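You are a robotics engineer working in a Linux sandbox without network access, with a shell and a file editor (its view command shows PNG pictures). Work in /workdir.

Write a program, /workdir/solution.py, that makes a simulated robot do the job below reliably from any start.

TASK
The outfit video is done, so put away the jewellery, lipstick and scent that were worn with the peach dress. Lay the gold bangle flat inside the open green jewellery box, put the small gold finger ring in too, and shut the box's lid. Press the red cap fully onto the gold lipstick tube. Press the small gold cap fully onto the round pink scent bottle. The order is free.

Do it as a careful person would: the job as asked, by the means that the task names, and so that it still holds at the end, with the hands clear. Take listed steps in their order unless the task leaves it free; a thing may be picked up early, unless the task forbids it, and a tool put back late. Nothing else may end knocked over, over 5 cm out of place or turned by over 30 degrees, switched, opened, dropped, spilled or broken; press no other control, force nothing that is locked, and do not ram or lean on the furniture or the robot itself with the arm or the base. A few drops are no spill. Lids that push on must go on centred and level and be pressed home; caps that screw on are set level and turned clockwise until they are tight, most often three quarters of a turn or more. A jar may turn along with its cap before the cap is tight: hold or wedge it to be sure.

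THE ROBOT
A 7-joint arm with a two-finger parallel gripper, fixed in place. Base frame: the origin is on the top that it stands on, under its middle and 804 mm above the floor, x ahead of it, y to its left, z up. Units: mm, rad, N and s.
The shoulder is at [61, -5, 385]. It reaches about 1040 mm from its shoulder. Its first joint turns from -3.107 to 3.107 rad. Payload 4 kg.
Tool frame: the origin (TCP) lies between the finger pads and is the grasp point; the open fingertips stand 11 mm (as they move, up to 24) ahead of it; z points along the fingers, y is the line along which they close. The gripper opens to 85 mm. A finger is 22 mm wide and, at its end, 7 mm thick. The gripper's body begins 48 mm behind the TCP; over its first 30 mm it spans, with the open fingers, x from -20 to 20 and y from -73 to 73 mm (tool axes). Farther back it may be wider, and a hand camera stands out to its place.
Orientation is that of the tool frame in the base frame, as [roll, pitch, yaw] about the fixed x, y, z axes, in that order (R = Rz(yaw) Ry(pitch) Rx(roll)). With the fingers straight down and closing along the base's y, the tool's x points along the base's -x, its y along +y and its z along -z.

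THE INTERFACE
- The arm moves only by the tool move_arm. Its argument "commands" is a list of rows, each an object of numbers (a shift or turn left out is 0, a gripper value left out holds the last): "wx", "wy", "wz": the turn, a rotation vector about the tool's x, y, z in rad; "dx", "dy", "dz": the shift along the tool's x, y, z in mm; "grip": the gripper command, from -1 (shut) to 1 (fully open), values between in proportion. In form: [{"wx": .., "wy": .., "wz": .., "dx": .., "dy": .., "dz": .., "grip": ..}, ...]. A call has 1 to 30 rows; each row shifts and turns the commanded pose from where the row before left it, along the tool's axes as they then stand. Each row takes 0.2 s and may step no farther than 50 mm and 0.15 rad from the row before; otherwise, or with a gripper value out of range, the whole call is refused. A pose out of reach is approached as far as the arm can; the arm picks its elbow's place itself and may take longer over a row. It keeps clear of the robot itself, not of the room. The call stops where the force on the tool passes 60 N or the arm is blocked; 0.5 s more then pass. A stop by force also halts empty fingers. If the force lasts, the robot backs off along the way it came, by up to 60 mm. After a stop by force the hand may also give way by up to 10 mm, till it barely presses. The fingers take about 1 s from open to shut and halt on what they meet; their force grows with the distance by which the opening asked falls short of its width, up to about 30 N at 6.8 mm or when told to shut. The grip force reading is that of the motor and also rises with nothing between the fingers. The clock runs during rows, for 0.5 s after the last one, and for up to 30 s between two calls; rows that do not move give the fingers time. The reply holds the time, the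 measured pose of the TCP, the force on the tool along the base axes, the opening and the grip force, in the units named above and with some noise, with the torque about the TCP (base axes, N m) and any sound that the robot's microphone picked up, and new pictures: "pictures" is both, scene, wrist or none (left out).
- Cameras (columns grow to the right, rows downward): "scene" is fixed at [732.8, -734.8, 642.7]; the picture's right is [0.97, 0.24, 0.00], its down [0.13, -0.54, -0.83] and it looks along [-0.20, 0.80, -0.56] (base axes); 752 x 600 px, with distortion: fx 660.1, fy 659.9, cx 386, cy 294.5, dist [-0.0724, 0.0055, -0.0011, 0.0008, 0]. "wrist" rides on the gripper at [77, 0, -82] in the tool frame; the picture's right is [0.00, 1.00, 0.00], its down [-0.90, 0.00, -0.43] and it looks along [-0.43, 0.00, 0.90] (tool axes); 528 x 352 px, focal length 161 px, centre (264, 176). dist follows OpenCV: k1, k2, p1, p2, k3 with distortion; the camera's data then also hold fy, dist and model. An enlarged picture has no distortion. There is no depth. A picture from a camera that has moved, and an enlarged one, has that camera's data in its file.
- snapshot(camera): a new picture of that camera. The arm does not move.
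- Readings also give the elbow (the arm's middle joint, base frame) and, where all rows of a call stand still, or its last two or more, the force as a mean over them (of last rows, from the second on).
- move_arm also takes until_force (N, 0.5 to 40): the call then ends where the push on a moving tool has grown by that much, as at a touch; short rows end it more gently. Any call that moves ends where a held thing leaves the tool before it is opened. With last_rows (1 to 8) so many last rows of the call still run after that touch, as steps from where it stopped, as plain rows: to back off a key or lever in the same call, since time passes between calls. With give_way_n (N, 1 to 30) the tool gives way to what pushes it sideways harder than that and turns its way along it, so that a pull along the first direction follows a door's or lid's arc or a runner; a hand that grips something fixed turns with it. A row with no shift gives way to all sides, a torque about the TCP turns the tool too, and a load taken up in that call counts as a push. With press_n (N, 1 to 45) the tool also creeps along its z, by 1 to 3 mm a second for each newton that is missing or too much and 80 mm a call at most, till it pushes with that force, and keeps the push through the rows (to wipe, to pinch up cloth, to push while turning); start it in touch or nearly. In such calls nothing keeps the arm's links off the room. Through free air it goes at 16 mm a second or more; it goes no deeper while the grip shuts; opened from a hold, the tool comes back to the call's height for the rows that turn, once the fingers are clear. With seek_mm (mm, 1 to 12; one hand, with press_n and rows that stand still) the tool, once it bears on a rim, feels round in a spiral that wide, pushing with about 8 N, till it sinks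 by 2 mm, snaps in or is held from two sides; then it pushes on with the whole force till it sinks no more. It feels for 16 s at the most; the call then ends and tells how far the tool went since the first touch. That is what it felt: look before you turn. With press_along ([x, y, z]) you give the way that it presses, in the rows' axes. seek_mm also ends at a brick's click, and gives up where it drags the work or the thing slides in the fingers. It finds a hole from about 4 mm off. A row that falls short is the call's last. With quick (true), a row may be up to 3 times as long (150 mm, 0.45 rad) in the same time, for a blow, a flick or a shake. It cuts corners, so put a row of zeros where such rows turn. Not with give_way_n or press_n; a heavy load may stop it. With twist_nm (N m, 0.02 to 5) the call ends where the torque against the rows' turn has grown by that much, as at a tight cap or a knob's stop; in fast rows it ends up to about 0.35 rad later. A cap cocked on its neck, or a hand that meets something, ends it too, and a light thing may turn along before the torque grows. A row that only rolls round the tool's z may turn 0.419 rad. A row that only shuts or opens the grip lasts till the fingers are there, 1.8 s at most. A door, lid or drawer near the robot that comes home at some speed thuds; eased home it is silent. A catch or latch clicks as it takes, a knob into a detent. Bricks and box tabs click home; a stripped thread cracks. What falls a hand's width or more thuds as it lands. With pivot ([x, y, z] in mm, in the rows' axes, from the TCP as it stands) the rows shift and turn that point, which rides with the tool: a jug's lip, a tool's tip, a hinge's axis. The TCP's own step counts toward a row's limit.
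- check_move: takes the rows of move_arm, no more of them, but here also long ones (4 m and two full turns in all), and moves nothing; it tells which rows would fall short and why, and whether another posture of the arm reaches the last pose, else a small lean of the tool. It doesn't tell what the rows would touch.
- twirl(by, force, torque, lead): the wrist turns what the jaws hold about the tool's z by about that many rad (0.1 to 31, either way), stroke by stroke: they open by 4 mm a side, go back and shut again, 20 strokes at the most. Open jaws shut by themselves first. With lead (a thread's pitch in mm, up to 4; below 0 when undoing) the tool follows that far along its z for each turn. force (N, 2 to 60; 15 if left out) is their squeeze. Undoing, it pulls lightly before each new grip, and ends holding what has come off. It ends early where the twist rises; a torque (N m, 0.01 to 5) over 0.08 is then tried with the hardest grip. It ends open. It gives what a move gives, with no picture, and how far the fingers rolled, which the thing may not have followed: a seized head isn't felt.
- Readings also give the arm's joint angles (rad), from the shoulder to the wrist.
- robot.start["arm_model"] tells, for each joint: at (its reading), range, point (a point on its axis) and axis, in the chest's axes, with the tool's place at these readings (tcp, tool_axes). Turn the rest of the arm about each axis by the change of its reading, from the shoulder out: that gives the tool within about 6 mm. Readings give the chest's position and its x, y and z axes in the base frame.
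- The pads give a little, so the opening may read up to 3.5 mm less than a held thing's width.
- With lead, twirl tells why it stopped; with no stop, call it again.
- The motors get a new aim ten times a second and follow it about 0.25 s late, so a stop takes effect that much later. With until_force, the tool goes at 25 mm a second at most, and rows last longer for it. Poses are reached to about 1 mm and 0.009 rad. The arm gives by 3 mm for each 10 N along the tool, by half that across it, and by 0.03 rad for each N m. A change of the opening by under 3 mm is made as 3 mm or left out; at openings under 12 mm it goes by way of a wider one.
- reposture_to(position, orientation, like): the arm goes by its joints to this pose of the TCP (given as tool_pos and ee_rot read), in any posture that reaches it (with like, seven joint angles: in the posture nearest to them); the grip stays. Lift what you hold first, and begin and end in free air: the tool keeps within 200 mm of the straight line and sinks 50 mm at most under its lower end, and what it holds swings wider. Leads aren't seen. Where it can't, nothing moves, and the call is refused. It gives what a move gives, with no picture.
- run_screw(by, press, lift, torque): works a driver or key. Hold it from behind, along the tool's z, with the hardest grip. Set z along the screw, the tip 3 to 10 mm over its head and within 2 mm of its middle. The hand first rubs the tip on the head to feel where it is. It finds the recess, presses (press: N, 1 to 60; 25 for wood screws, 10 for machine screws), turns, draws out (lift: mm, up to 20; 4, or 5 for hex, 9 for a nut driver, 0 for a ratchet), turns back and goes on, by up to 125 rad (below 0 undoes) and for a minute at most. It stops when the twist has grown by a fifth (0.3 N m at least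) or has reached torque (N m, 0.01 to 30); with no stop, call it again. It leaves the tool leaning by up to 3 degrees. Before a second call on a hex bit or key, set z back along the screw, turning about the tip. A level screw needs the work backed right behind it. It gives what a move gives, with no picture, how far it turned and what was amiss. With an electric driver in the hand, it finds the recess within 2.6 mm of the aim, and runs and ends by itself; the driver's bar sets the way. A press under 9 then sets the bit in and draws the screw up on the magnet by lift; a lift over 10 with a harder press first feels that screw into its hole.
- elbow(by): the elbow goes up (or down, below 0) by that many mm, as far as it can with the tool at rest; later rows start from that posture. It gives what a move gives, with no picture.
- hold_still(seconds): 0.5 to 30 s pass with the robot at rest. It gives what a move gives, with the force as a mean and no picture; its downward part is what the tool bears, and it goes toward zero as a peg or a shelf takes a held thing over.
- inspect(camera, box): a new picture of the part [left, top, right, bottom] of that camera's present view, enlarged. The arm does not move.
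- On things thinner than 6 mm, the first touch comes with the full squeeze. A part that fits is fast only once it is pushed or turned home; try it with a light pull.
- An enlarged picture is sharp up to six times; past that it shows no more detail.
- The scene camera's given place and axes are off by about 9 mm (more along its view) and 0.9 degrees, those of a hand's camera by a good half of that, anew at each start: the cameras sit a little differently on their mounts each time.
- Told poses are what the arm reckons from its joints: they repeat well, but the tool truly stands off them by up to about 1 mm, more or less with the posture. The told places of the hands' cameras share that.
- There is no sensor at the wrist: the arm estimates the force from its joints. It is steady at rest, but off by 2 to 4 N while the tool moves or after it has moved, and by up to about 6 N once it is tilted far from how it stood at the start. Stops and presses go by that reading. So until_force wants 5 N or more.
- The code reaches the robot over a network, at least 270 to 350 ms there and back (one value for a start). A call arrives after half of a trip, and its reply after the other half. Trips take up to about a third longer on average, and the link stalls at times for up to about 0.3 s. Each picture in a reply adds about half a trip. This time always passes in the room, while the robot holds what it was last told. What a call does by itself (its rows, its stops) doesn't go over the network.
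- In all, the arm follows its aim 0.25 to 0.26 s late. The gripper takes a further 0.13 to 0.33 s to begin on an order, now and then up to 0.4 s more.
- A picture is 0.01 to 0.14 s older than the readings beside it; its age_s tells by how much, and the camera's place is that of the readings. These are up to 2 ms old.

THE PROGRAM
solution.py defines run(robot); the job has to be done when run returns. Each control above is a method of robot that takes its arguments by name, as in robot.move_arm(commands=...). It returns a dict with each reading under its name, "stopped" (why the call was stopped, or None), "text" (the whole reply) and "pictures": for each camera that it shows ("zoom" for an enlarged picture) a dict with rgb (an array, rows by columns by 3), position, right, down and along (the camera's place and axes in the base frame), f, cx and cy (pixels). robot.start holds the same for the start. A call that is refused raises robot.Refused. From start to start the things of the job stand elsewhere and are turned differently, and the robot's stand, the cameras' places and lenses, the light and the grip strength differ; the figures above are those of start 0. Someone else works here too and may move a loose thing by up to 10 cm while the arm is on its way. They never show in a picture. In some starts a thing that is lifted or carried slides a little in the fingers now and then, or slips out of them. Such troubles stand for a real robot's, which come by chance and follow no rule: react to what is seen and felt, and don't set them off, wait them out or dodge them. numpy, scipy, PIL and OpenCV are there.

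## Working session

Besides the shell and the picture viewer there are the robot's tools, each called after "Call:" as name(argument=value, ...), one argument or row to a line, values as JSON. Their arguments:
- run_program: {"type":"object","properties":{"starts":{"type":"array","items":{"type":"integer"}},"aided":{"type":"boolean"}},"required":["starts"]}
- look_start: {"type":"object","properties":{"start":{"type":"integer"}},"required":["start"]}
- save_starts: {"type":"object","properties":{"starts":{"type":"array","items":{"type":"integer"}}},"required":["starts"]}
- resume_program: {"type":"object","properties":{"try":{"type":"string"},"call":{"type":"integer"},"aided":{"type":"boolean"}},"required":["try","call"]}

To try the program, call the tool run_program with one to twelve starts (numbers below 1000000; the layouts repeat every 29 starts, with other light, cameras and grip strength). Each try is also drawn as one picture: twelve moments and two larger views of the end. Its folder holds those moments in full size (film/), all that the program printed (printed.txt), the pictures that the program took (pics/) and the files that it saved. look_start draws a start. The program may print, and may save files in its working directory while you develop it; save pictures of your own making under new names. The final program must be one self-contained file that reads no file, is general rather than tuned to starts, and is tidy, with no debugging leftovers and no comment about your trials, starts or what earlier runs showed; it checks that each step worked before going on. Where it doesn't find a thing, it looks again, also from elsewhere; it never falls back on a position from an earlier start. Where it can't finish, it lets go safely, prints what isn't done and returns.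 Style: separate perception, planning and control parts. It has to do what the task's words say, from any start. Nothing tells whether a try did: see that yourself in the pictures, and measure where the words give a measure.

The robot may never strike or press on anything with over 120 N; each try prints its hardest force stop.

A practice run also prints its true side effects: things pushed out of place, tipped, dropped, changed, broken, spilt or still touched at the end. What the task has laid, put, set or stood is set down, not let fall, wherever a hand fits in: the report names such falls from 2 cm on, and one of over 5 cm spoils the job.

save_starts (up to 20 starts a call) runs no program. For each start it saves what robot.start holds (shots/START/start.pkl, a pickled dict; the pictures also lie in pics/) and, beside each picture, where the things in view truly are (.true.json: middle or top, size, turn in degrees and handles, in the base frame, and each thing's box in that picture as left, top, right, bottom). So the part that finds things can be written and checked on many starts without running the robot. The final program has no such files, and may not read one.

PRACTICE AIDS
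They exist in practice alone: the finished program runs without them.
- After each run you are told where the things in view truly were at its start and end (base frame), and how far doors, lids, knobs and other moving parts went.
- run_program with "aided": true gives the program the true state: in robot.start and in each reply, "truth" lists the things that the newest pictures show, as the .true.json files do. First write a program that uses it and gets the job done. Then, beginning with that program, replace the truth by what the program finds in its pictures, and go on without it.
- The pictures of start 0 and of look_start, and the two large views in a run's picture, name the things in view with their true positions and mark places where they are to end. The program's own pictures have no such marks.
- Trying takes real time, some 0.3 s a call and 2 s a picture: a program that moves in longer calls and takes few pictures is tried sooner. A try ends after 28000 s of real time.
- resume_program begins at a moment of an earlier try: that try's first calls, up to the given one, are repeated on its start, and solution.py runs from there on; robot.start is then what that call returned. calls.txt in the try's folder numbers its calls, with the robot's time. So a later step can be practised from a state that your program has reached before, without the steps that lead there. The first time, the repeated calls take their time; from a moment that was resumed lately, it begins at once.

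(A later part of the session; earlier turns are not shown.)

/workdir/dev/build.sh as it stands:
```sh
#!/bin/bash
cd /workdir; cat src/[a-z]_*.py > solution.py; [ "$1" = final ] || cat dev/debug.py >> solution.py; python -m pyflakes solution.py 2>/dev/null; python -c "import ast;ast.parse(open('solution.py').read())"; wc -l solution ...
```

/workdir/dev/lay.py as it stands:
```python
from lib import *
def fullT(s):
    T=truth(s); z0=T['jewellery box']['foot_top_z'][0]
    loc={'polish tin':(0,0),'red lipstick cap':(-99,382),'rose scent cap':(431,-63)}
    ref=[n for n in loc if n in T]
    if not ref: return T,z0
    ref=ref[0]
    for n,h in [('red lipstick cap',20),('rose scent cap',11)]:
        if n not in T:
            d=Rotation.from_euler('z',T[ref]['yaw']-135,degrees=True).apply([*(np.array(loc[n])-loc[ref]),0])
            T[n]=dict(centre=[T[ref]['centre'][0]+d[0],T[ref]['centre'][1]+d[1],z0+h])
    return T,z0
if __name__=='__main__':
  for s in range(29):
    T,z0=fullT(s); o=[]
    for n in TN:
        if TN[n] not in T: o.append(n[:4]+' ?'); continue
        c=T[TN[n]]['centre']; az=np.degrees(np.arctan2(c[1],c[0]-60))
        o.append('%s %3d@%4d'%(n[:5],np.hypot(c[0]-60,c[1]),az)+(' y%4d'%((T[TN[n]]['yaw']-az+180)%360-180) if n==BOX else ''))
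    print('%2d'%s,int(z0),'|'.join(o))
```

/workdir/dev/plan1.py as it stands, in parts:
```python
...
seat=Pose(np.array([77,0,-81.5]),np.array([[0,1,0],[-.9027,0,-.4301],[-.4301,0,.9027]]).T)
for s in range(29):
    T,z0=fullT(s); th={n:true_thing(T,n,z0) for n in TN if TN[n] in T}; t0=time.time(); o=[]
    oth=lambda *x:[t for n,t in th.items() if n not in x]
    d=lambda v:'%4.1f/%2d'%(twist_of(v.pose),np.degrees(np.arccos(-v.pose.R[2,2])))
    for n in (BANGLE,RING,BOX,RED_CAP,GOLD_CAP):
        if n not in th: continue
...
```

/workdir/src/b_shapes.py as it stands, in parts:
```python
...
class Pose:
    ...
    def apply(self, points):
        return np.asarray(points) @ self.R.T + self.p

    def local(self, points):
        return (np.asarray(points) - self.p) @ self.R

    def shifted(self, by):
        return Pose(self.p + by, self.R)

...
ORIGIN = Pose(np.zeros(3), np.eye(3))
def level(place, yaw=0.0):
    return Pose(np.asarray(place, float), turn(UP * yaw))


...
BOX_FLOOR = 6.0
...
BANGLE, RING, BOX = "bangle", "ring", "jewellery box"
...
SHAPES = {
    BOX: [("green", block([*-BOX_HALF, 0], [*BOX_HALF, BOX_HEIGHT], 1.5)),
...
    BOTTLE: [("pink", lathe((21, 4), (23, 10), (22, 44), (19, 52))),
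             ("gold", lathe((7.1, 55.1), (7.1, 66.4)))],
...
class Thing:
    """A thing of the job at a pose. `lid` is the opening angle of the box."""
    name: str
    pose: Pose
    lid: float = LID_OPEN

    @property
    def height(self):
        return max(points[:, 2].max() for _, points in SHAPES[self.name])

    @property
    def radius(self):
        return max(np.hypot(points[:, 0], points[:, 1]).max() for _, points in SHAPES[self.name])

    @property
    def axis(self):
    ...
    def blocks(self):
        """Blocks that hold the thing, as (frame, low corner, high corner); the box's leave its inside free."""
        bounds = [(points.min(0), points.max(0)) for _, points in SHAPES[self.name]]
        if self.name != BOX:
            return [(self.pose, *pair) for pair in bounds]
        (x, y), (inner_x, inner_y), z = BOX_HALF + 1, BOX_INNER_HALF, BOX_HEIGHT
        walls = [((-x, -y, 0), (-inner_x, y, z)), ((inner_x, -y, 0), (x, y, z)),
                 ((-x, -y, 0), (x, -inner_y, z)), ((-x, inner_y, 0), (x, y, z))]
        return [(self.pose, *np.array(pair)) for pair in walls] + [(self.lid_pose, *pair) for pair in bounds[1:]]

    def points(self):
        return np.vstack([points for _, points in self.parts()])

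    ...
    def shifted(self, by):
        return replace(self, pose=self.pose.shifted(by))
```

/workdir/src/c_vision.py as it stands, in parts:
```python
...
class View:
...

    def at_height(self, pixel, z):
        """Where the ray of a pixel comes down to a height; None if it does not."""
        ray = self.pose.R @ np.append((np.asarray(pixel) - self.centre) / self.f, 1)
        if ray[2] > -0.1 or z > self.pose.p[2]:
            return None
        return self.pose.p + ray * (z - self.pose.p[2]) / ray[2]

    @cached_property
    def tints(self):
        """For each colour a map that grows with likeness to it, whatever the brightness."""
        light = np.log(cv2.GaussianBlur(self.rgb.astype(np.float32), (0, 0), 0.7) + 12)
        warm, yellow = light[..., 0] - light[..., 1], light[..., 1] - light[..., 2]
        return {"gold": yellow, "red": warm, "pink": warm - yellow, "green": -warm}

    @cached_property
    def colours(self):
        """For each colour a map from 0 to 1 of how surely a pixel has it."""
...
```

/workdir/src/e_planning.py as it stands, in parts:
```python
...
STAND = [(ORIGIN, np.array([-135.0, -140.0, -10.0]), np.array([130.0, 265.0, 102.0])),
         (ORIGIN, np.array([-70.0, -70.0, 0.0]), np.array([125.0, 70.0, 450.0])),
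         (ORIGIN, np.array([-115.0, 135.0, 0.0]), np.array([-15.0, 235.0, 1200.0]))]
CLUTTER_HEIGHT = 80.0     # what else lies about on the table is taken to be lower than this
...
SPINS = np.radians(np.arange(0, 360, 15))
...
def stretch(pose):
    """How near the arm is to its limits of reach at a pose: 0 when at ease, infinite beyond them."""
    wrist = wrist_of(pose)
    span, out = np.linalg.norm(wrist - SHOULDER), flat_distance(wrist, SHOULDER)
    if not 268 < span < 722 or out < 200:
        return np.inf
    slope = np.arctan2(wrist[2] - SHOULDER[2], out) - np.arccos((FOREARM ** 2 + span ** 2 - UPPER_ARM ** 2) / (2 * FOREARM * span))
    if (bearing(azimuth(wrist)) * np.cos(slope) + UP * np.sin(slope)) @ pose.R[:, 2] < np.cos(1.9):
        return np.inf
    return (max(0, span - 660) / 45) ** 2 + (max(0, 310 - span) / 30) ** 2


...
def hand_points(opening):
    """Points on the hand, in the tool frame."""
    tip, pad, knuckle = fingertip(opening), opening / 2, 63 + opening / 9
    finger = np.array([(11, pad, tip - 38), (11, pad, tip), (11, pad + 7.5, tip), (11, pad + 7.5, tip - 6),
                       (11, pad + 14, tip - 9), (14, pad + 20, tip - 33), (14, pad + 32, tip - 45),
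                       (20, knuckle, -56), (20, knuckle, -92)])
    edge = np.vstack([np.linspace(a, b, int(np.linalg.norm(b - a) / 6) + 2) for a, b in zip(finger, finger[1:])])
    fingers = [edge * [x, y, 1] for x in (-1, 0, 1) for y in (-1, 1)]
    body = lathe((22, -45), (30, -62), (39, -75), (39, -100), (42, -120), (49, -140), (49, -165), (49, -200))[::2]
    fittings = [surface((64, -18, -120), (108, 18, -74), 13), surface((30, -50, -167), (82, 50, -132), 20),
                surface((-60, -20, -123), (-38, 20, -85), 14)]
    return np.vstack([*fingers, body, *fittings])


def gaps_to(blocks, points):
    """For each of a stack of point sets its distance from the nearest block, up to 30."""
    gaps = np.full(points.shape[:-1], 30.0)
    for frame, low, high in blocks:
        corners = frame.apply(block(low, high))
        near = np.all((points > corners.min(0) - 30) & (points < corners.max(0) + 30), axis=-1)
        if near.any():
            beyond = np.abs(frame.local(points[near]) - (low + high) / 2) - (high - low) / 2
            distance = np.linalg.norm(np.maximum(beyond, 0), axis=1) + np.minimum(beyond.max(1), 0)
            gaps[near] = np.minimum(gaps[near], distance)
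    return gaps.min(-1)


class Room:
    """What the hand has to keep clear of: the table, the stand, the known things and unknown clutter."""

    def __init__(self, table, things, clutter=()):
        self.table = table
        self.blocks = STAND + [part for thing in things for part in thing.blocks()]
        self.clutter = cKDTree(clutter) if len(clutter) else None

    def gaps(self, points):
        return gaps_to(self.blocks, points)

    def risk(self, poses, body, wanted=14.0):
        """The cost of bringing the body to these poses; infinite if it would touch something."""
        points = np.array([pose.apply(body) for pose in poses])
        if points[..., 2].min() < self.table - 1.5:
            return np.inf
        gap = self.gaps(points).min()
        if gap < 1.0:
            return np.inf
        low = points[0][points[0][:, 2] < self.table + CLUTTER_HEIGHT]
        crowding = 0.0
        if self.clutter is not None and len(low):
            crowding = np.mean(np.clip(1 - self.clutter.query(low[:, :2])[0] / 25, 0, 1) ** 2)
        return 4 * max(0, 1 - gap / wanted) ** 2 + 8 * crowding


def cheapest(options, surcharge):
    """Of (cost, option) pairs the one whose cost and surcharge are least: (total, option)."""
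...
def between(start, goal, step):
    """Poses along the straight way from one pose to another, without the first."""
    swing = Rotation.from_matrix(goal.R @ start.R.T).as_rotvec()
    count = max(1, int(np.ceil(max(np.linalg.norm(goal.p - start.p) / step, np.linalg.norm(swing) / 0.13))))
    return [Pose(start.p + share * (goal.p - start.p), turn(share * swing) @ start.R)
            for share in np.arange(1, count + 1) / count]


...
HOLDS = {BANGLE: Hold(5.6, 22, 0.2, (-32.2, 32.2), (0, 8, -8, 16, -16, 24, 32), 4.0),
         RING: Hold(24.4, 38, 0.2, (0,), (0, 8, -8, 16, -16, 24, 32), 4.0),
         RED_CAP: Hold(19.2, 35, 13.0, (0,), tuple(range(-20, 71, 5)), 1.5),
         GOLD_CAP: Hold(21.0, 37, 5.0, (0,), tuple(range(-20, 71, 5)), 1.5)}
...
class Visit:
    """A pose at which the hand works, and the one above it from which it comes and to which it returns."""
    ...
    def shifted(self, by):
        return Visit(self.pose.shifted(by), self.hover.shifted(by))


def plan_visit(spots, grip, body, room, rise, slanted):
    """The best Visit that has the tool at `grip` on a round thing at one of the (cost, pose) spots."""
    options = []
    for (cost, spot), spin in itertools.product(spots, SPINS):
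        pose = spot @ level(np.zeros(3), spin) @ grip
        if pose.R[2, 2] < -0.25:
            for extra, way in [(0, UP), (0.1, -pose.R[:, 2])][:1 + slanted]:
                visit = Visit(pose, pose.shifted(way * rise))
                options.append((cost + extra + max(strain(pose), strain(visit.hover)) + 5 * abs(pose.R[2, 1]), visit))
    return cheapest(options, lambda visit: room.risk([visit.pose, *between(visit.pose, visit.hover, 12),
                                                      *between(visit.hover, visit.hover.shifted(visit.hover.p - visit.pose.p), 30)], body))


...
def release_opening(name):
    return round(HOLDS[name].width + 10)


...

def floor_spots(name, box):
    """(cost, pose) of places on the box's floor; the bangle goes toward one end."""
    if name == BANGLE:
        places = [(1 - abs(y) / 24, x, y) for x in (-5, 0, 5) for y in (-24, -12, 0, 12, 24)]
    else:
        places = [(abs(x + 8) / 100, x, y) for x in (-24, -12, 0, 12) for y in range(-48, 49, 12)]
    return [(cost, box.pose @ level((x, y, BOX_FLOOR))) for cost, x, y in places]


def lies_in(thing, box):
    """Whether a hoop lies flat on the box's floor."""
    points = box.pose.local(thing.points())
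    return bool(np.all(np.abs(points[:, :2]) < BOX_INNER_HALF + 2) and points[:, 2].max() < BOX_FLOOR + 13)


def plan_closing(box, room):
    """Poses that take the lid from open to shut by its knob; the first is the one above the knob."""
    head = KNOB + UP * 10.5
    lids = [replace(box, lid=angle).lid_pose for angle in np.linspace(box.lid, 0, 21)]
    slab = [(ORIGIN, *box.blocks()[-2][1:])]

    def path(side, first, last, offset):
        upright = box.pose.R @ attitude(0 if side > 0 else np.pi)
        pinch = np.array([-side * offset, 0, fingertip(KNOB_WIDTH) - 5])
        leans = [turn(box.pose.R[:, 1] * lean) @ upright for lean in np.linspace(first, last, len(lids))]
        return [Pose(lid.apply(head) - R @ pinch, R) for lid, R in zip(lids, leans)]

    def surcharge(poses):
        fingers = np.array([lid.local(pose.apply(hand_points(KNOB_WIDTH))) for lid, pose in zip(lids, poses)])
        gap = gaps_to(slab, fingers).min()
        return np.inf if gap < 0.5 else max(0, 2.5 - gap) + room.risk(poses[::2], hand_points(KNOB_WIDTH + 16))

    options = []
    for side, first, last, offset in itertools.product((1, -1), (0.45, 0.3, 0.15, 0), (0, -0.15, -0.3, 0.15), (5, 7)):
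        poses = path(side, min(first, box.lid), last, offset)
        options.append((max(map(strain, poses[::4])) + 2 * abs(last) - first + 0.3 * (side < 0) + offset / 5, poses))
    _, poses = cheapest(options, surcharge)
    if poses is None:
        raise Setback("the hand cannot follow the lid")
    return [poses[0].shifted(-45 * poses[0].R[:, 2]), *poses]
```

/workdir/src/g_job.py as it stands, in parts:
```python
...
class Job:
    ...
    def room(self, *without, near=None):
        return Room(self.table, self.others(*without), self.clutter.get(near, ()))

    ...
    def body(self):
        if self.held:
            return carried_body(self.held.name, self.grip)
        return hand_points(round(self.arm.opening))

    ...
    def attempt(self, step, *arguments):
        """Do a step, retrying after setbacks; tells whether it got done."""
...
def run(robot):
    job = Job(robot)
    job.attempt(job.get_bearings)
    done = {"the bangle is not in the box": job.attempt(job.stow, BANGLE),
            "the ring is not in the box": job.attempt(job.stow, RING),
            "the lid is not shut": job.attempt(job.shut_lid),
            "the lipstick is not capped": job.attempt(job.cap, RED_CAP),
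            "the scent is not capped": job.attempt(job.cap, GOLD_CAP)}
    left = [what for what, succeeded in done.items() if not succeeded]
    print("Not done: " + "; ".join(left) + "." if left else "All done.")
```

```bash
cd /workdir && python - <<'E'
p='src/e_planning.py'; s=open(p).read()
a=s.index('def gaps_to('); b=s.index('    def risk(')
s=s[:a]+'''class Room:
    """What the hand has to keep clear of: the table, blocks that stand for things, and unknown clutter."""

    def __init__(self, table, blocks, clutter=()):
        self.table = table
        self.blocks = [(frame @ level((low + high) / 2), (high - low) / 2) for frame, low, high in blocks]
        self.clutter = cKDTree(clutter) if len(clutter) else None

    @classmethod
    def among(cls, table, things, clutter=()):
        return cls(table, STAND + [part for thing in things for part in thing.blocks()], clutter)

    def gaps(self, points):
        """For each of a stack of point sets its distance from the nearest block, up to 30."""
        cloud = points.reshape(-1, 3)
        low, high, gaps = cloud.min(0), cloud.max(0), np.full(len(cloud), 30.0)
        for frame, half in self.blocks:
            extent = np.abs(frame.R) @ half + 30
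            if np.all((frame.p + extent > low) & (frame.p - extent < high)):
                near = np.flatnonzero(cloud[:, 2] < frame.p[2] + extent[2])
                beyond = np.abs(frame.local(cloud[near]) - 0.0) - half
                x, y, z = beyond.T
                outside = np.sqrt(np.maximum(x, 0) ** 2 + np.maximum(y, 0) ** 2 + np.maximum(z, 0) ** 2)
                gaps[near] = np.minimum(gaps[near], outside)
        return gaps.reshape(points.shape[:-1]).min(-1)

'''.replace(" - 0.0)",")")+s[b:]
s=s.replace('''        points = np.array([pose.apply(body) for pose in poses])
        if points[..., 2].min() < self.table - 1.5:
            return np.inf
        gap = self.gaps(points).min()
        if gap < 1.0:
            return np.inf
        low = points[0][points[0][:, 2] < self.table + CLUTTER_HEIGHT]
''','''        first = poses[0].apply(body)
        if first[:, 2].min() < self.table - 1.5 or self.gaps(first) < 1.0:
            return np.inf
        gap = self.gaps(np.array([pose.apply(body) for pose in poses])).min()
        if gap < 1.0:
            return np.inf
        low = first[first[:, 2] < self.table + CLUTTER_HEIGHT]
''')
s=s.replace("slab = [(ORIGIN, *box.blocks()[-2][1:])]","slab = Room(0, [(ORIGIN, *box.blocks()[-2][1:])])").replace("gaps_to(slab, fingers)","slab.gaps(fingers)")
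s=s.replace('''    return cheapest(options, lambda visit: room.risk([visit.pose, *between(visit.pose, visit.hover, 12),
                                                      *between(visit.hover, visit.hover.shifted(visit.hover.p - visit.pose.p), 30)], body))
''','''    return cheapest(options, lambda visit: room.risk(visit.shaft(), body))
''').replace('''        return Visit(self.pose.shifted(by), self.hover.shifted(by))
''','''        return Visit(self.pose.shifted(by), self.hover.shifted(by))

    def shaft(self):
        """Poses on the way out, and on past the hover."""
        return [self.pose.shifted(share * (self.hover.p - self.pose.p)) for share in (0, 0.2, 0.4, 0.6, 0.8, 1, 1.4, 1.8)]
''')
s=s.replace("return round(HOLDS[name].width + 10)","return max(15, round(HOLDS[name].width + 8))")
a=s.index('def floor_spots'); b=s.index('def lies_in')
s=s[:a]+'''def floor_spots(name, box):
    """(cost, pose) of places on the box's floor; the ring goes toward one end to leave room for the bangle."""
    if name == BANGLE:
        places = [(abs(x) / 50, x, y) for x in (-4, 0, 4) for y in (-26, -20, -10, 0, 10, 20, 26)]
    else:
        places = [(cost, x, side * y) for x in (-20, -10, 0) for side in (-1, 1) for cost, y in ((0, 36), (0.5, 28), (2, 8))]
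    return [(cost, box.pose @ level((x, y, BOX_FLOOR))) for cost, x, y in places]


'''+s[b:]
s=s.replace('''    for (cost, spot), spin in itertools.product(spots, SPINS):
        pose = spot @ level(np.zeros(3), spin) @ grip
''','''    for (cost, spot), spun in itertools.product(spots, [level(np.zeros(3), spin) @ grip for spin in SPINS]):
        pose = spot @ spun
''')
open(p,'w').write(s)
p='src/b_shapes.py'; s=open(p).read()
s=s.replace('''        bounds = [(points.min(0), points.max(0)) for _, points in SHAPES[self.name]]
        if self.name != BOX:
            return [(self.pose, *pair) for pair in bounds]
''','''        shapes = [points for _, points in SHAPES[self.name]]
        if self.name != BOX:
            frames = [level(np.zeros(3), np.arctan2(*points.mean(0)[1::-1])) for points in shapes]
            shapes = [frame.local(points) for frame, points in zip(frames, shapes)]
            return [(self.pose @ frame, points.min(0), points.max(0)) for frame, points in zip(frames, shapes)]
''').replace('''        return [(self.pose, *np.array(pair)) for pair in walls] + [(self.lid_pose, *pair) for pair in bounds[1:]]''','''        lid = [(self.lid_pose, points.min(0), points.max(0)) for points in shapes[1:]]
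        return [(self.pose, *np.array(pair)) for pair in walls] + lid''')
s=s.replace('''    @property
    def height(self):''','''    @cached_property
    def height(self):''').replace('''    @property
    def radius(self):''','''    @cached_property
    def radius(self):''')
open(p,'w').write(s)
p='src/g_job.py'; s=open(p).read()
s=s.replace("return Room(self.table","return Room.among(self.table")
s=s.replace('''    done = {"the bangle is not in the box": job.attempt(job.stow, BANGLE),
            "the ring is not in the box": job.attempt(job.stow, RING),''','''    done = {"the ring is not in the box": job.attempt(job.stow, RING),
            "the bangle is not in the box": job.attempt(job.stow, BANGLE),''')
open(p,'w').write(s)
p='dev/plan1.py'; s=open(p).read()
s=s.replace("Room(","Room.among(").replace("(BANGLE,RING,BOX","(RING,BANGLE,BOX").replace("np.arccos(-v.pose.R[2,2])","np.arccos(min(1,-v.pose.R[2,2]))").replace("for s in range(29):","for s in eval(sys.argv[1]):")
open(p,'w').write(s)
E
cd dev; export OMP_NUM_THREADS=1 OPENBLAS_NUM_THREADS=1; (python plan1.py "range(0,15)" > /tmp/a.txt 2>&1 &  python plan1.py "range(15,29)" > /tmp/b.txt 2>&1; wait); cat /tmp/a.txt /tmp/b.txt
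```

```text
 0 ring  0.0/ 0 g30 > -2.3/ 0 g13 | bang -0.1/ 0 g30 > -2.3/ 0 g 3 | lid  0.6/25 0.9/ 0 | red   0.1/ 0 g30 > -0.0/ 0 g30 | gold -0.3/24 g12 > -0.1/24 g30 5s
 1 ring  0.1/ 0 g30 >  0.1/ 0 g13 | bang  0.1/ 0 g30 >  0.2/ 0 g 3 | lid  0.2/ 8 0.1/ 0 | red  -0.1/ 0 g15 >  0.1/ 0 g30 | gold -0.0/39 g30 >  0.0/39 g30 4s
 2 ring  0.0/ 0 g30 > -1.9/ 0 g13 | bang -0.0/ 0 g30 > -1.9/ 0 g 3 | lid  0.8/25 1.3/ 0 | red   0.2/ 4 g18 > -0.2/ 4 g16 | gold  0.8/45 g13 > -0.1/45 g30 5s
 3 ring -0.0/ 0 g28 > -1.4/ 0 g13 | bang  0.1/ 0 g30 > -1.5/ 0 g 3 | lid  1.0/25 1.8/ 0 | red  -0.1/ 4 g17 >  0.0/ 4 g30 | gold  0.1/55 g30 >  0.1/55 g30 4s
 4 ring  0.6/ 0 g17 >  0.9/ 0 g13 | bang -2.2/15 g17 >  0.4/15 g 5 | lid  1.3/25 0.9/ 0 | red  -0.2/ 0 g16 > -0.0/ 0 g30 | gold -0.0/39 g30 >  0.1/39 g30 5s
 5 ring -0.1/ 0 g30 > -2.5/ 0 g13 | bang -0.1/ 0 g30 > -2.5/ 0 g 3 | lid  0.5/ 8 0.7/ 0 | red   0.1/ 0 g30 > -0.1/ 0 g30 | gold  0.0/24 g 8 >  0.1/24 g30 5s
 6 ring  0.1/ 0 g23 > -2.1/ 0 g13 | bang -0.5/ 0 g30 > -2.1/ 0 g 3 | lid  0.7/25 1.1/ 0 | red   0.1/ 0 g30 > -0.1/ 0 g30 | gold -0.0/34 g30 > -0.1/34 g30 5s
 7 ring -0.0/ 0 g30 > -2.4/ 0 g13 | bang  0.1/ 0 g30 > -2.5/ 0 g 3 | lid  0.5/25 0.8/ 0 | red  -0.1/ 0 g15 > -0.0/ 0 g20 | gold -0.0/34 g30 > -0.1/34 g30 5s
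 8 ring  0.0/ 0 g25 >  0.1/ 0 g13 | bang -0.1/ 0 g30 >  0.1/ 0 g 3 | lid  0.2/25 0.1/ 0 | red   0.0/55 g30 > -0.1/55 g30 | gold  0.1/ 9 g30 > -0.1/ 9 g30 4s
 9 ring -0.1/ 0 g30 > -1.0/ 0 g13 | bang  2.0/15 g30 > -0.5/15 g 5 | lid -1.5/25-1.0/ 0 | red  -0.0/ 0 g30 > -0.0/ 0 g30 | gold  0.1/39 g30 > -0.1/39 g30 5s
10 ring -0.1/ 0 g19 > -1.4/ 0 g13 | bang  1.0/ 0 g30 > -1.4/ 0 g 3 | lid  1.2/25 1.8/ 0 | red  -0.1/ 4 g30 >  0.1/ 4 g30 | gold -0.4/50 g14 >  0.1/50 g30 5s
11 ring -0.0/ 0 g30 >  0.3/ 0 g13 | bang  0.1/ 0 g30 >  0.3/ 0 g 3 | jewellery box FAIL the hand cannot follow the lid 4s
12 ring -0.1/ 0 g30 >  1.6/ 0 g13 | bang  1.2/ 0 g30 >  1.7/ 0 g 3 | lid -1.0/25-1.6/ 0 | red   0.0/ 9 g30 > -0.2/ 9 g16 | gold  0.0/65 g30 >  0.1/65 g30 5s
13 ring -0.1/ 8 g30 > -0.2/ 7 g11 | bang -0.3/ 0 g15 > -0.2/ 0 g 1 | lid -0.3/17-0.2/ 0 | red   0.1/ 0 g30 > -0.0/ 0 g30 | gold  0.0/39 g30 > -0.1/39 g30 5s
14 ring  1.0/ 0 g22 >  1.1/ 0 g13 | bang  0.1/23 g18 > -2.2/23 g 3 | lid  1.5/25 1.1/ 0 | red  -0.1/ 4 g30 >  0.0/ 4 g30 | gold  0.1/15 g30 > -0.1/15 g30 4s
15 ring -0.8/15 g 3 >  0.8/15 g12 | bang  0.0/ 0 g30 >  1.4/ 0 g 4 | lid -1.6/25-2.0/ 0 | red   0.0/50 g27 > -0.1/50 g14 | gold  0.1/ 9 g30 > -0.0/ 9 g30 5s
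16 ring -0.1/ 0 g30 >  2.3/ 0 g13 | bang  0.1/ 0 g30 >  2.4/ 0 g 3 | lid -0.5/25-0.9/ 0 | red  -0.1/ 9 g30 > -0.1/ 9 g30 | gold  0.1/15 g30 > -0.0/15 g30 5s
17 ring -0.1/ 0 g30 >  1.8/ 0 g13 | bang  0.5/ 0 g30 >  1.9/ 0 g 3 | lid -0.9/25-1.3/ 0 | red  -0.1/ 0 g30 > -0.1/ 0 g30 | gold  0.0/45 g30 > -0.1/45 g30 5s
18 ring  0.1/ 0 g30 > -2.2/ 0 g13 | bang  0.2/23 g30 >  1.2/23 g 3 | lid  0.6/25 1.0/ 0 | red   0.0/ 4 g14 >  0.1/ 4 g30 | gold  0.1/34 g30 >  0.1/34 g30 4s
19 ring  0.1/ 0 g30 >  1.8/ 0 g13 | bang  0.3/ 0 g23 >  1.8/ 0 g 3 | lid -0.9/25-1.4/ 0 | red   1.4/ 0 g17 >  0.0/ 0 g28 | gold  0.0/29 g30 > -0.1/29 g30 5s
20 ring -0.0/ 0 g30 > -2.5/ 0 g13 | bang  0.1/ 0 g30 > -2.6/ 0 g 3 | lid  0.3/25 0.6/ 8 | red   0.1/ 9 g13 > -0.5/ 9 g12 | gold  0.1/15 g21 > -0.1/15 g30 3s
21 ring -0.1/ 0 g30 > -2.5/ 0 g10 | bang  0.1/ 0 g30 > -2.5/ 0 g 2 | lid  0.2/25 0.4/ 0 | red   1.1/15 g14 > -0.0/15 g30 | gold  0.1/45 g30 >  0.0/45 g30 5s
22 ring  1.1/ 0 g17 >  2.6/ 0 g10 | bang  0.1/23 g30 > -0.3/23 g 3 | lid -0.2/17-0.3/ 0 | red   0.0/ 4 g30 > -0.0/ 4 g30 | gold  0.2/65 g30 >  0.0/65 g30 5s
23 ring  0.0/ 0 g30 > -0.7/ 0 g13 | bang  2.2/15 g30 > -0.2/15 g 5 | lid -1.1/25-0.7/ 0 | red   0.1/ 0 g30 > -0.1/ 0 g30 | gold -0.0/34 g30 >  0.1/34 g30 5s
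24 ring  0.1/ 8 g21 > -2.6/ 8 g10 | bang -0.1/23 g30 >  0.2/23 g 3 | lid  0.2/17 0.2/ 0 | red   0.1/ 0 g30 >  0.0/ 0 g30 | gold  0.0/34 g24 >  0.2/34 g30 5s
25 ring  0.0/ 0 g17 >  0.8/ 0 g13 | bang -0.1/ 0 g23 >  0.9/ 0 g 3 | lid  1.5/25 0.8/ 0 | red   0.1/ 0 g30 >  0.1/ 0 g19 | gold  0.0/29 g30 >  0.1/29 g30 5s
26 ring  0.3/ 0 g16 >  0.8/ 0 g13 | bang  0.1/ 0 g30 >  0.9/ 0 g 3 | lid  1.5/25 0.8/ 0 | red   0.1/ 0 g30 >  0.1/ 0 g30 | gold  0.0/50 g30 >  0.1/50 g30 5s
27 ring -0.0/ 0 g30 > -0.5/ 0 g13 | bang  1.9/15 g30 > -0.1/15 g 5 | lid -0.9/17-0.5/ 0 | red  -0.1/ 0 g30 >  0.1/ 0 g30 | gold -0.4/50 g21 >  0.2/50 g30 5s
28 ring  0.1/ 8 g30 >  2.4/ 8 g 7 | bang -0.0/ 0 g30 >  2.6/ 0 g 1 | lid -0.1/25-0.1/ 0 4s
```

```bash
cd /workdir && python - <<'E'
p='src/e_planning.py'; s=open(p).read()
a=s.index('def floor_spots'); b=s.index('def lies_in')
s=s[:a]+'''def floor_spots(name, box):
    """(cost, pose) of places on the box's floor; the ring goes near the middle, the bangle round or beside it."""
    if name == BANGLE:
        places = itertools.product((-4, 0, 4), range(-24, 25, 6))
    else:
        places = itertools.product((-12, -6, 0), (-12, 0, 12))
    return [(abs(x) / 20 + abs(y) / 100, box.pose @ level((x, y, BOX_FLOOR))) for x, y in places]


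'''+s[b:]
s=s.replace("(14, pad + 20, tip - 33)","(11, pad + 20, tip - 33)").replace("if not 268 < span < 722","if not 260 < span < 722")
s=s.replace("(0.45, 0.3, 0.15, 0), (0, -0.15","(0.45, 0.3, 0.15, 0.07, 0), (0, -0.15")
s=s.replace('''        return 4 * max(0, 1 - gap / wanted) ** 2 + 8 * crowding''','''        headroom = first[body[:, 2] < -50, 2].min() - self.table
        return 4 * max(0, 1 - gap / wanted) ** 2 + 4 * max(0, 1 - headroom / 35) ** 2 + 8 * crowding''')
open(p,'w').write(s)
E
cd dev; export OMP_NUM_THREADS=1 OPENBLAS_NUM_THREADS=1; (python plan1.py "[0,3,4,11,12,13]" > /tmp/a.txt 2>&1 &  python plan1.py "[14,15,20,22,24,28]" > /tmp/b.txt 2>&1; wait); cat /tmp/a.txt /tmp/b.txt; ./build.sh
```

```text
 0 ring  0.0/ 8 g30 > -2.0/ 8 g15 | bang -0.1/ 0 g30 > -1.8/ 0 g 1 | lid  0.6/25 0.9/ 0 | red   0.1/ 0 g30 > -0.0/ 0 g30 | gold -0.3/24 g12 > -0.1/24 g30 5s
 3 ring -0.0/ 0 g28 > -1.4/ 0 g12 | bang -0.1/ 0 g30 > -1.2/ 0 g 1 | lid  1.0/25 1.8/ 0 | red  -0.1/ 4 g18 >  0.0/ 4 g30 | gold  0.1/50 g30 >  0.1/50 g30 4s
 4 ring  0.6/ 0 g17 >  0.9/ 0 g12 | bangle FAIL there is no clear way for the hand | lid  1.3/25 0.9/ 0 | red  -0.2/ 0 g17 > -0.0/ 0 g30 | gold -0.0/39 g30 >  0.1/39 g30 5s
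11 ring -0.0/ 0 g30 >  0.3/ 0 g12 | bang -0.0/ 0 g30 > -0.1/ 0 g 1 | lid  0.4/ 0 0.3/ 0 4s
12 ring -0.1/ 0 g30 >  1.6/ 0 g12 | bang  2.0/15 g30 >  1.2/15 g 3 | lid -1.0/25-1.6/ 0 | red   0.0/ 9 g30 > -0.2/ 9 g16 | gold  0.0/55 g30 >  0.1/55 g30 6s
13 ring -2.4/ 7 g30 >  0.1/ 7 g15 | bang  0.1/ 0 g30 >  0.1/ 0 g 1 | lid -0.3/17-0.2/ 0 | red   0.1/ 0 g30 > -0.0/ 0 g30 | gold  0.0/39 g30 > -0.1/39 g30 5s
14 ring  1.0/ 0 g22 >  1.1/ 0 g12 | bang  0.1/23 g21 > -2.0/23 g 2 | lid  1.5/25 1.1/ 0 | red  -0.1/ 4 g30 >  0.0/ 4 g30 | gold  0.1/15 g30 > -0.1/15 g30 3s
15 ring -0.8/15 g 3 >  0.8/15 g12 | bang -0.4/ 0 g15 >  0.6/ 0 g 1 | lid -1.6/25-2.0/ 0 | red   0.0/50 g27 > -0.1/50 g14 | gold  0.1/ 9 g30 > -0.0/ 9 g30 6s
20 ring -0.0/ 0 g30 > -2.5/ 0 g12 | bang -0.0/ 0 g30 > -2.4/ 0 g 1 | lid  0.3/25 0.6/ 8 | red   0.1/ 9 g13 > -0.5/ 9 g14 | gold  0.1/15 g21 > -0.1/15 g30 4s
22 ring  1.1/ 8 g15 >  2.5/ 8 g15 | bang -0.0/23 g30 > -0.1/23 g 3 | lid -0.2/17-0.3/ 0 | red   0.0/ 4 g30 > -0.0/ 4 g30 | gold  0.2/55 g30 >  0.0/55 g30 5s
24 ring  0.1/ 8 g21 > -2.3/ 7 g 7 | bang -0.0/23 g30 >  0.0/23 g 3 | lid  0.2/17 0.2/ 0 | red   0.1/ 0 g30 >  0.0/ 0 g30 | gold  0.0/34 g24 >  0.2/34 g30 6s
28 ring  0.1/ 8 g30 >  2.4/ 8 g 7 | bang -0.9/15 g30 >  2.3/15 g 1 | lid -0.1/25-0.1/ 0 5s
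1476 solution.py
```

Call:
run_program(
  starts=[0],
  aided=true,
)

```text
start 0: the program ran to its end; ended at 875 s after 589 calls; force stops 0; side effects: ring was let fall 4 cm into its place; picture: runs/009_start0/film.png
truly, at the start (base frame, mm): bangle middle [687.0, -231.0, -1.0], turned -5.0 degrees; jewellery box top [503.0, 96.0, 2.0], turned 60.0 degrees; ring middle [634.0, -17.0, -2.0], turned 100.0 degrees; jewellery box middle [503.0, 96.0, 21.0], turned 60.0 degrees; jewellery box lid middle [539.0, 156.0, 105.0], turned to 100.0 degrees (shut 0.0, open 100.0); red lipstick middle [321.0, 288.0, 28.0], turned -140.0 degrees; rose scent bottle middle [798.0, -158.0, 31.0], turned 97.0 degrees; red lipstick cap middle [311.0, 212.0, 16.0], turned 135.0 degrees
truly, at the end (base frame, mm): bangle middle [520.0, 85.0, 5.0], turned -141.0 degrees; jewellery box top [503.0, 96.0, 2.0], turned 60.0 degrees; ring middle [630.0, -17.0, -2.0], turned 148.0 degrees; jewellery box middle [503.0, 96.0, 21.0], turned 60.0 degrees; jewellery box lid middle [539.0, 156.0, 105.0], turned to 100.0 degrees (shut 0.0, open 100.0); red lipstick middle [320.0, 288.0, 28.0], turned -140.0 degrees; rose scent bottle middle [798.0, -158.0, 31.0], turned 97.0 degrees; red lipstick cap middle [320.0, 288.0, 45.0], turned 135.0 degrees
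truly, parts that move: jewellery box lid turns from 0 (shut) to 100 (open) degrees: 100 at the start, 100 to 100 on the way, 100 at the end; third bench drawer slides from 0 (shut) to 340 (open) mm: -0 at the start, -0 to -0 on the way, -0 at the end
Looking round: the scent bottle is not to be seen.
Setback: the arm stopped: stopped in row 3: the held thing left the tool; the commanded pose is now the measured one.
Setback: the fingers did not close on the ring.
Setback: the fingers did not close on the ring.
Setback: the fingers did not close on the ring.
Setback: the fingers did not close on the ring.
Setback: the arm stopped: stopped in row 19: the held thing left the tool; the commanded pose is now the measured one.
Setback: the arm fell short.
Setback: the arm fell short.
Setback: the arm fell short.
Setback: the arm fell short.
Setback: the arm fell short.
Setback: the scent bottle is not to be seen.
Setback: the scent bottle is not to be seen.
Setback: the scent bottle is not to be seen.
Setback: the scent bottle is not to be seen.
Setback: the scent bottle is not to be seen.
Not done: the ring is not in the box; the lid is not shut; the scent is not capped.
```

```bash
cd /workdir && ls && wc -l src/*.py dev/*.py && cat src/a_head.py src/b_shapes.py
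```

```text
dev
pics
runs
shots
solution.py
src
start0
   23 src/a_head.py
  182 src/b_shapes.py
  269 src/c_vision.py
  127 src/d_cameras.py
  377 src/e_planning.py
  104 src/f_control.py
  326 src/g_job.py
   68 dev/base.py
   18 dev/cal1.py
   13 dev/cal2.py
   17 dev/crops.py
   19 dev/data.py
   68 dev/debug.py
   20 dev/det1.py
   52 dev/dims.py
   28 dev/dims2.py
   35 dev/geo.py
   20 dev/lay.py
   15 dev/lib.py
   12 dev/mont.py
   13 dev/mont2.py
   21 dev/plan1.py
   14 dev/summ.py
   19 dev/sup.py
   16 dev/tile.py
   12 dev/v1.py
   15 dev/v2.py
 1903 total
"""Put the bangle and the ring into the jewellery box, shut it, and cap the lipstick and the scent.

Parts: shapes and geometry, perception, planning, control, and the job that ties them together.
Units are mm, rad and N; places are in the base frame unless a name says otherwise.
"""
import copy
import itertools
from dataclasses import dataclass, replace
from functools import cached_property, lru_cache

import cv2
import numpy as np
from scipy.optimize import least_squares
from scipy.spatial import cKDTree
from scipy.spatial.transform import Rotation

UP = np.array([0.0, 0.0, 1.0])


class Setback(Exception):
    """A step did not work out; the job looks again and retries."""


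# ======================================================================================
# Geometry and the shapes of the things
# ======================================================================================

def turn(vector):
    return Rotation.from_rotvec(vector).as_matrix()


def angle_between(a, b):
    """The size of the turn from one orientation to another."""
    return Rotation.from_matrix(a.T @ b).magnitude()


def wrap(angle):
    return (angle + np.pi) % (2 * np.pi) - np.pi


def bearing(angle):
    return np.array([np.cos(angle), np.sin(angle), 0.0])


def flat_distance(a, b):
    return float(np.hypot(a[0] - b[0], a[1] - b[1]))


@dataclass(frozen=True)
class Pose:
    """A place and an orientation, whose columns are the axes."""
    p: np.ndarray
    R: np.ndarray

    def apply(self, points):
        return np.asarray(points) @ self.R.T + self.p

    def local(self, points):
        return (np.asarray(points) - self.p) @ self.R

    def shifted(self, by):
        return Pose(self.p + by, self.R)

    def inverse(self):
        return Pose(-self.R.T @ self.p, self.R.T)

    def __matmul__(self, other):
        return Pose(self.apply(other.p), self.R @ other.R)


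ORIGIN = Pose(np.zeros(3), np.eye(3))


def level(place, yaw=0.0):
    return Pose(np.asarray(place, float), turn(UP * yaw))


def tool_pose(reading):
    return Pose(np.array(reading["tool_pos"], float), Rotation.from_euler("xyz", reading["ee_rot"]).as_matrix())


def lathe(*profile):
    """Points of a round solid about z, from its (radius, height) pairs."""
    circle = np.array([bearing(a) for a in np.linspace(0, 2 * np.pi, 40, endpoint=False)])
    return np.vstack([circle * radius + UP * height for radius, height in profile])


def block(low, high, bevel=0.0):
    """Corner points of a block with bevelled edges."""
    corners = np.array(list(itertools.product(*zip(low, high))), float)
    inward = np.sign(corners.mean(0) - corners) * bevel
    return np.vstack([corners + inward * (1 - axis) for axis in np.eye(3)])


def hoop(radius, wire, pieces=16):
    """Convex pieces of a hoop that lies on z = 0."""
    around = np.linspace(0, 2 * np.pi, 12, endpoint=False)
    cuts = [np.outer(radius + wire * np.cos(around), bearing(a)) + np.outer(wire + wire * np.sin(around), UP)
            for a in np.linspace(0, 2 * np.pi, pieces + 1)]
    return [np.vstack(pair) for pair in zip(cuts, cuts[1:])]


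BOX_HALF = np.array([54.0, 79.2])
BOX_INNER_HALF = np.array([46.0, 70.0])
BOX_HEIGHT = 50.0
BOX_FLOOR = 6.0
HINGE = np.array([55.0, 0.0, 51.0])
LID_FRONT = -62.5
LID_TOP = 59.5
LID_OPEN = np.radians(100)
KNOB = np.array([-40.0, 0.0, LID_TOP])
KNOB_WIDTH = 14

BANGLE, RING, BOX = "bangle", "ring", "jewellery box"
LIPSTICK, RED_CAP, BOTTLE, GOLD_CAP = "lipstick", "red cap", "scent bottle", "gold cap"


@dataclass(frozen=True)
class Socket:
    """Where a cap goes: the thing that takes it, and heights on that thing."""
    base: str
    rim: float            # where the cap's mouth meets the part that guides it
    home: float           # where the mouth is once the cap is on


SOCKETS = {RED_CAP: Socket(LIPSTICK, 45.5, 28.5), GOLD_CAP: Socket(BOTTLE, 67.5, 56.0)}

# Each thing as convex, coloured parts; its origin is the middle of its foot.
SHAPES = {
    BOX: [("green", block([*-BOX_HALF, 0], [*BOX_HALF, BOX_HEIGHT], 1.5)),
          ("green", block([LID_FRONT, -BOX_HALF[1], HINGE[2]], [*BOX_HALF, LID_TOP], 1.5)),
          ("gold", lathe((4.5, 0), (6.9, 11), (6.3, 13), (4.4, 14)) + KNOB)],
    BOTTLE: [("pink", lathe((21, 4), (23, 10), (22, 44), (19, 52))),
             ("gold", lathe((7.1, 55.1), (7.1, 66.4)))],
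    LIPSTICK: [("gold", lathe((9.3, 0), (9.3, 27.9))),
               ("gold", lathe((7.5, 27.9), (7.5, 44.8))),
               ("red", lathe((5.8, 44.8), (5.8, 57.8), (0.5, 61.6)))],
    RED_CAP: [("red", lathe((9.6, 0), (9.6, 38.7), (9.1, 39.2)))],
    BANGLE: [("gold", piece) for piece in hoop(32.6, 2.8, 16)],
    GOLD_CAP: [("gold", lathe((10.5, 0), (10.5, 20.0), (10.0, 20.5)))],
    RING: [("gold", piece) for piece in hoop(10.5, 1.9, 12)],
}


@dataclass(frozen=True)
class Thing:
    """A thing of the job at a pose. `lid` is the opening angle of the box."""
    name: str
    pose: Pose
    lid: float = LID_OPEN

    @cached_property
    def height(self):
        return max(points[:, 2].max() for _, points in SHAPES[self.name])

    @cached_property
    def radius(self):
        return max(np.hypot(points[:, 0], points[:, 1]).max() for _, points in SHAPES[self.name])

    @property
    def axis(self):
        return self.pose.R[:, 2]

    @property
    def middle(self):
        return self.pose.apply(UP * self.height / 2)

    @property
    def lid_pose(self):
        """Takes points of the shut lid to where they are now."""
        swing = turn([0, self.lid, 0])
        return self.pose @ Pose(HINGE - swing @ HINGE, swing)

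    def parts(self):
        frames = [self.pose] * len(SHAPES[self.name])
        if self.name == BOX:
            frames[1:] = [self.lid_pose] * 2
        return [(colour, frame.apply(points)) for frame, (colour, points) in zip(frames, SHAPES[self.name])]

    def blocks(self):
        """Blocks that hold the thing, as (frame, low corner, high corner); the box's leave its inside free."""
        shapes = [points for _, points in SHAPES[self.name]]
        if self.name != BOX:
            frames = [level(np.zeros(3), np.arctan2(*points.mean(0)[1::-1])) for points in shapes]
            shapes = [frame.local(points) for frame, points in zip(frames, shapes)]
            return [(self.pose @ frame, points.min(0), points.max(0)) for frame, points in zip(frames, shapes)]
        (x, y), (inner_x, inner_y), z = BOX_HALF + 1, BOX_INNER_HALF, BOX_HEIGHT
        walls = [((-x, -y, 0), (-inner_x, y, z)), ((inner_x, -y, 0), (x, y, z)),
                 ((-x, -y, 0), (x, -inner_y, z)), ((-x, inner_y, 0), (x, y, z))]
        lid = [(self.lid_pose, points.min(0), points.max(0)) for points in shapes[1:]]
        return [(self.pose, *np.array(pair)) for pair in walls] + lid

    def points(self):
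        return np.vstack([points for _, points in self.parts()])

    def nudged(self, by):
        """The thing shifted by[:3], turned about its middle by[3:6], and its lid swung by[6]."""
        swing = turn(by[3:6])
        pose = Pose(self.middle + by[:3] + swing @ (self.pose.p - self.middle), swing @ self.pose.R)
        return Thing(self.name, pose, self.lid + by[6])

    def shifted(self, by):
        return replace(self, pose=self.pose.shifted(by))
```

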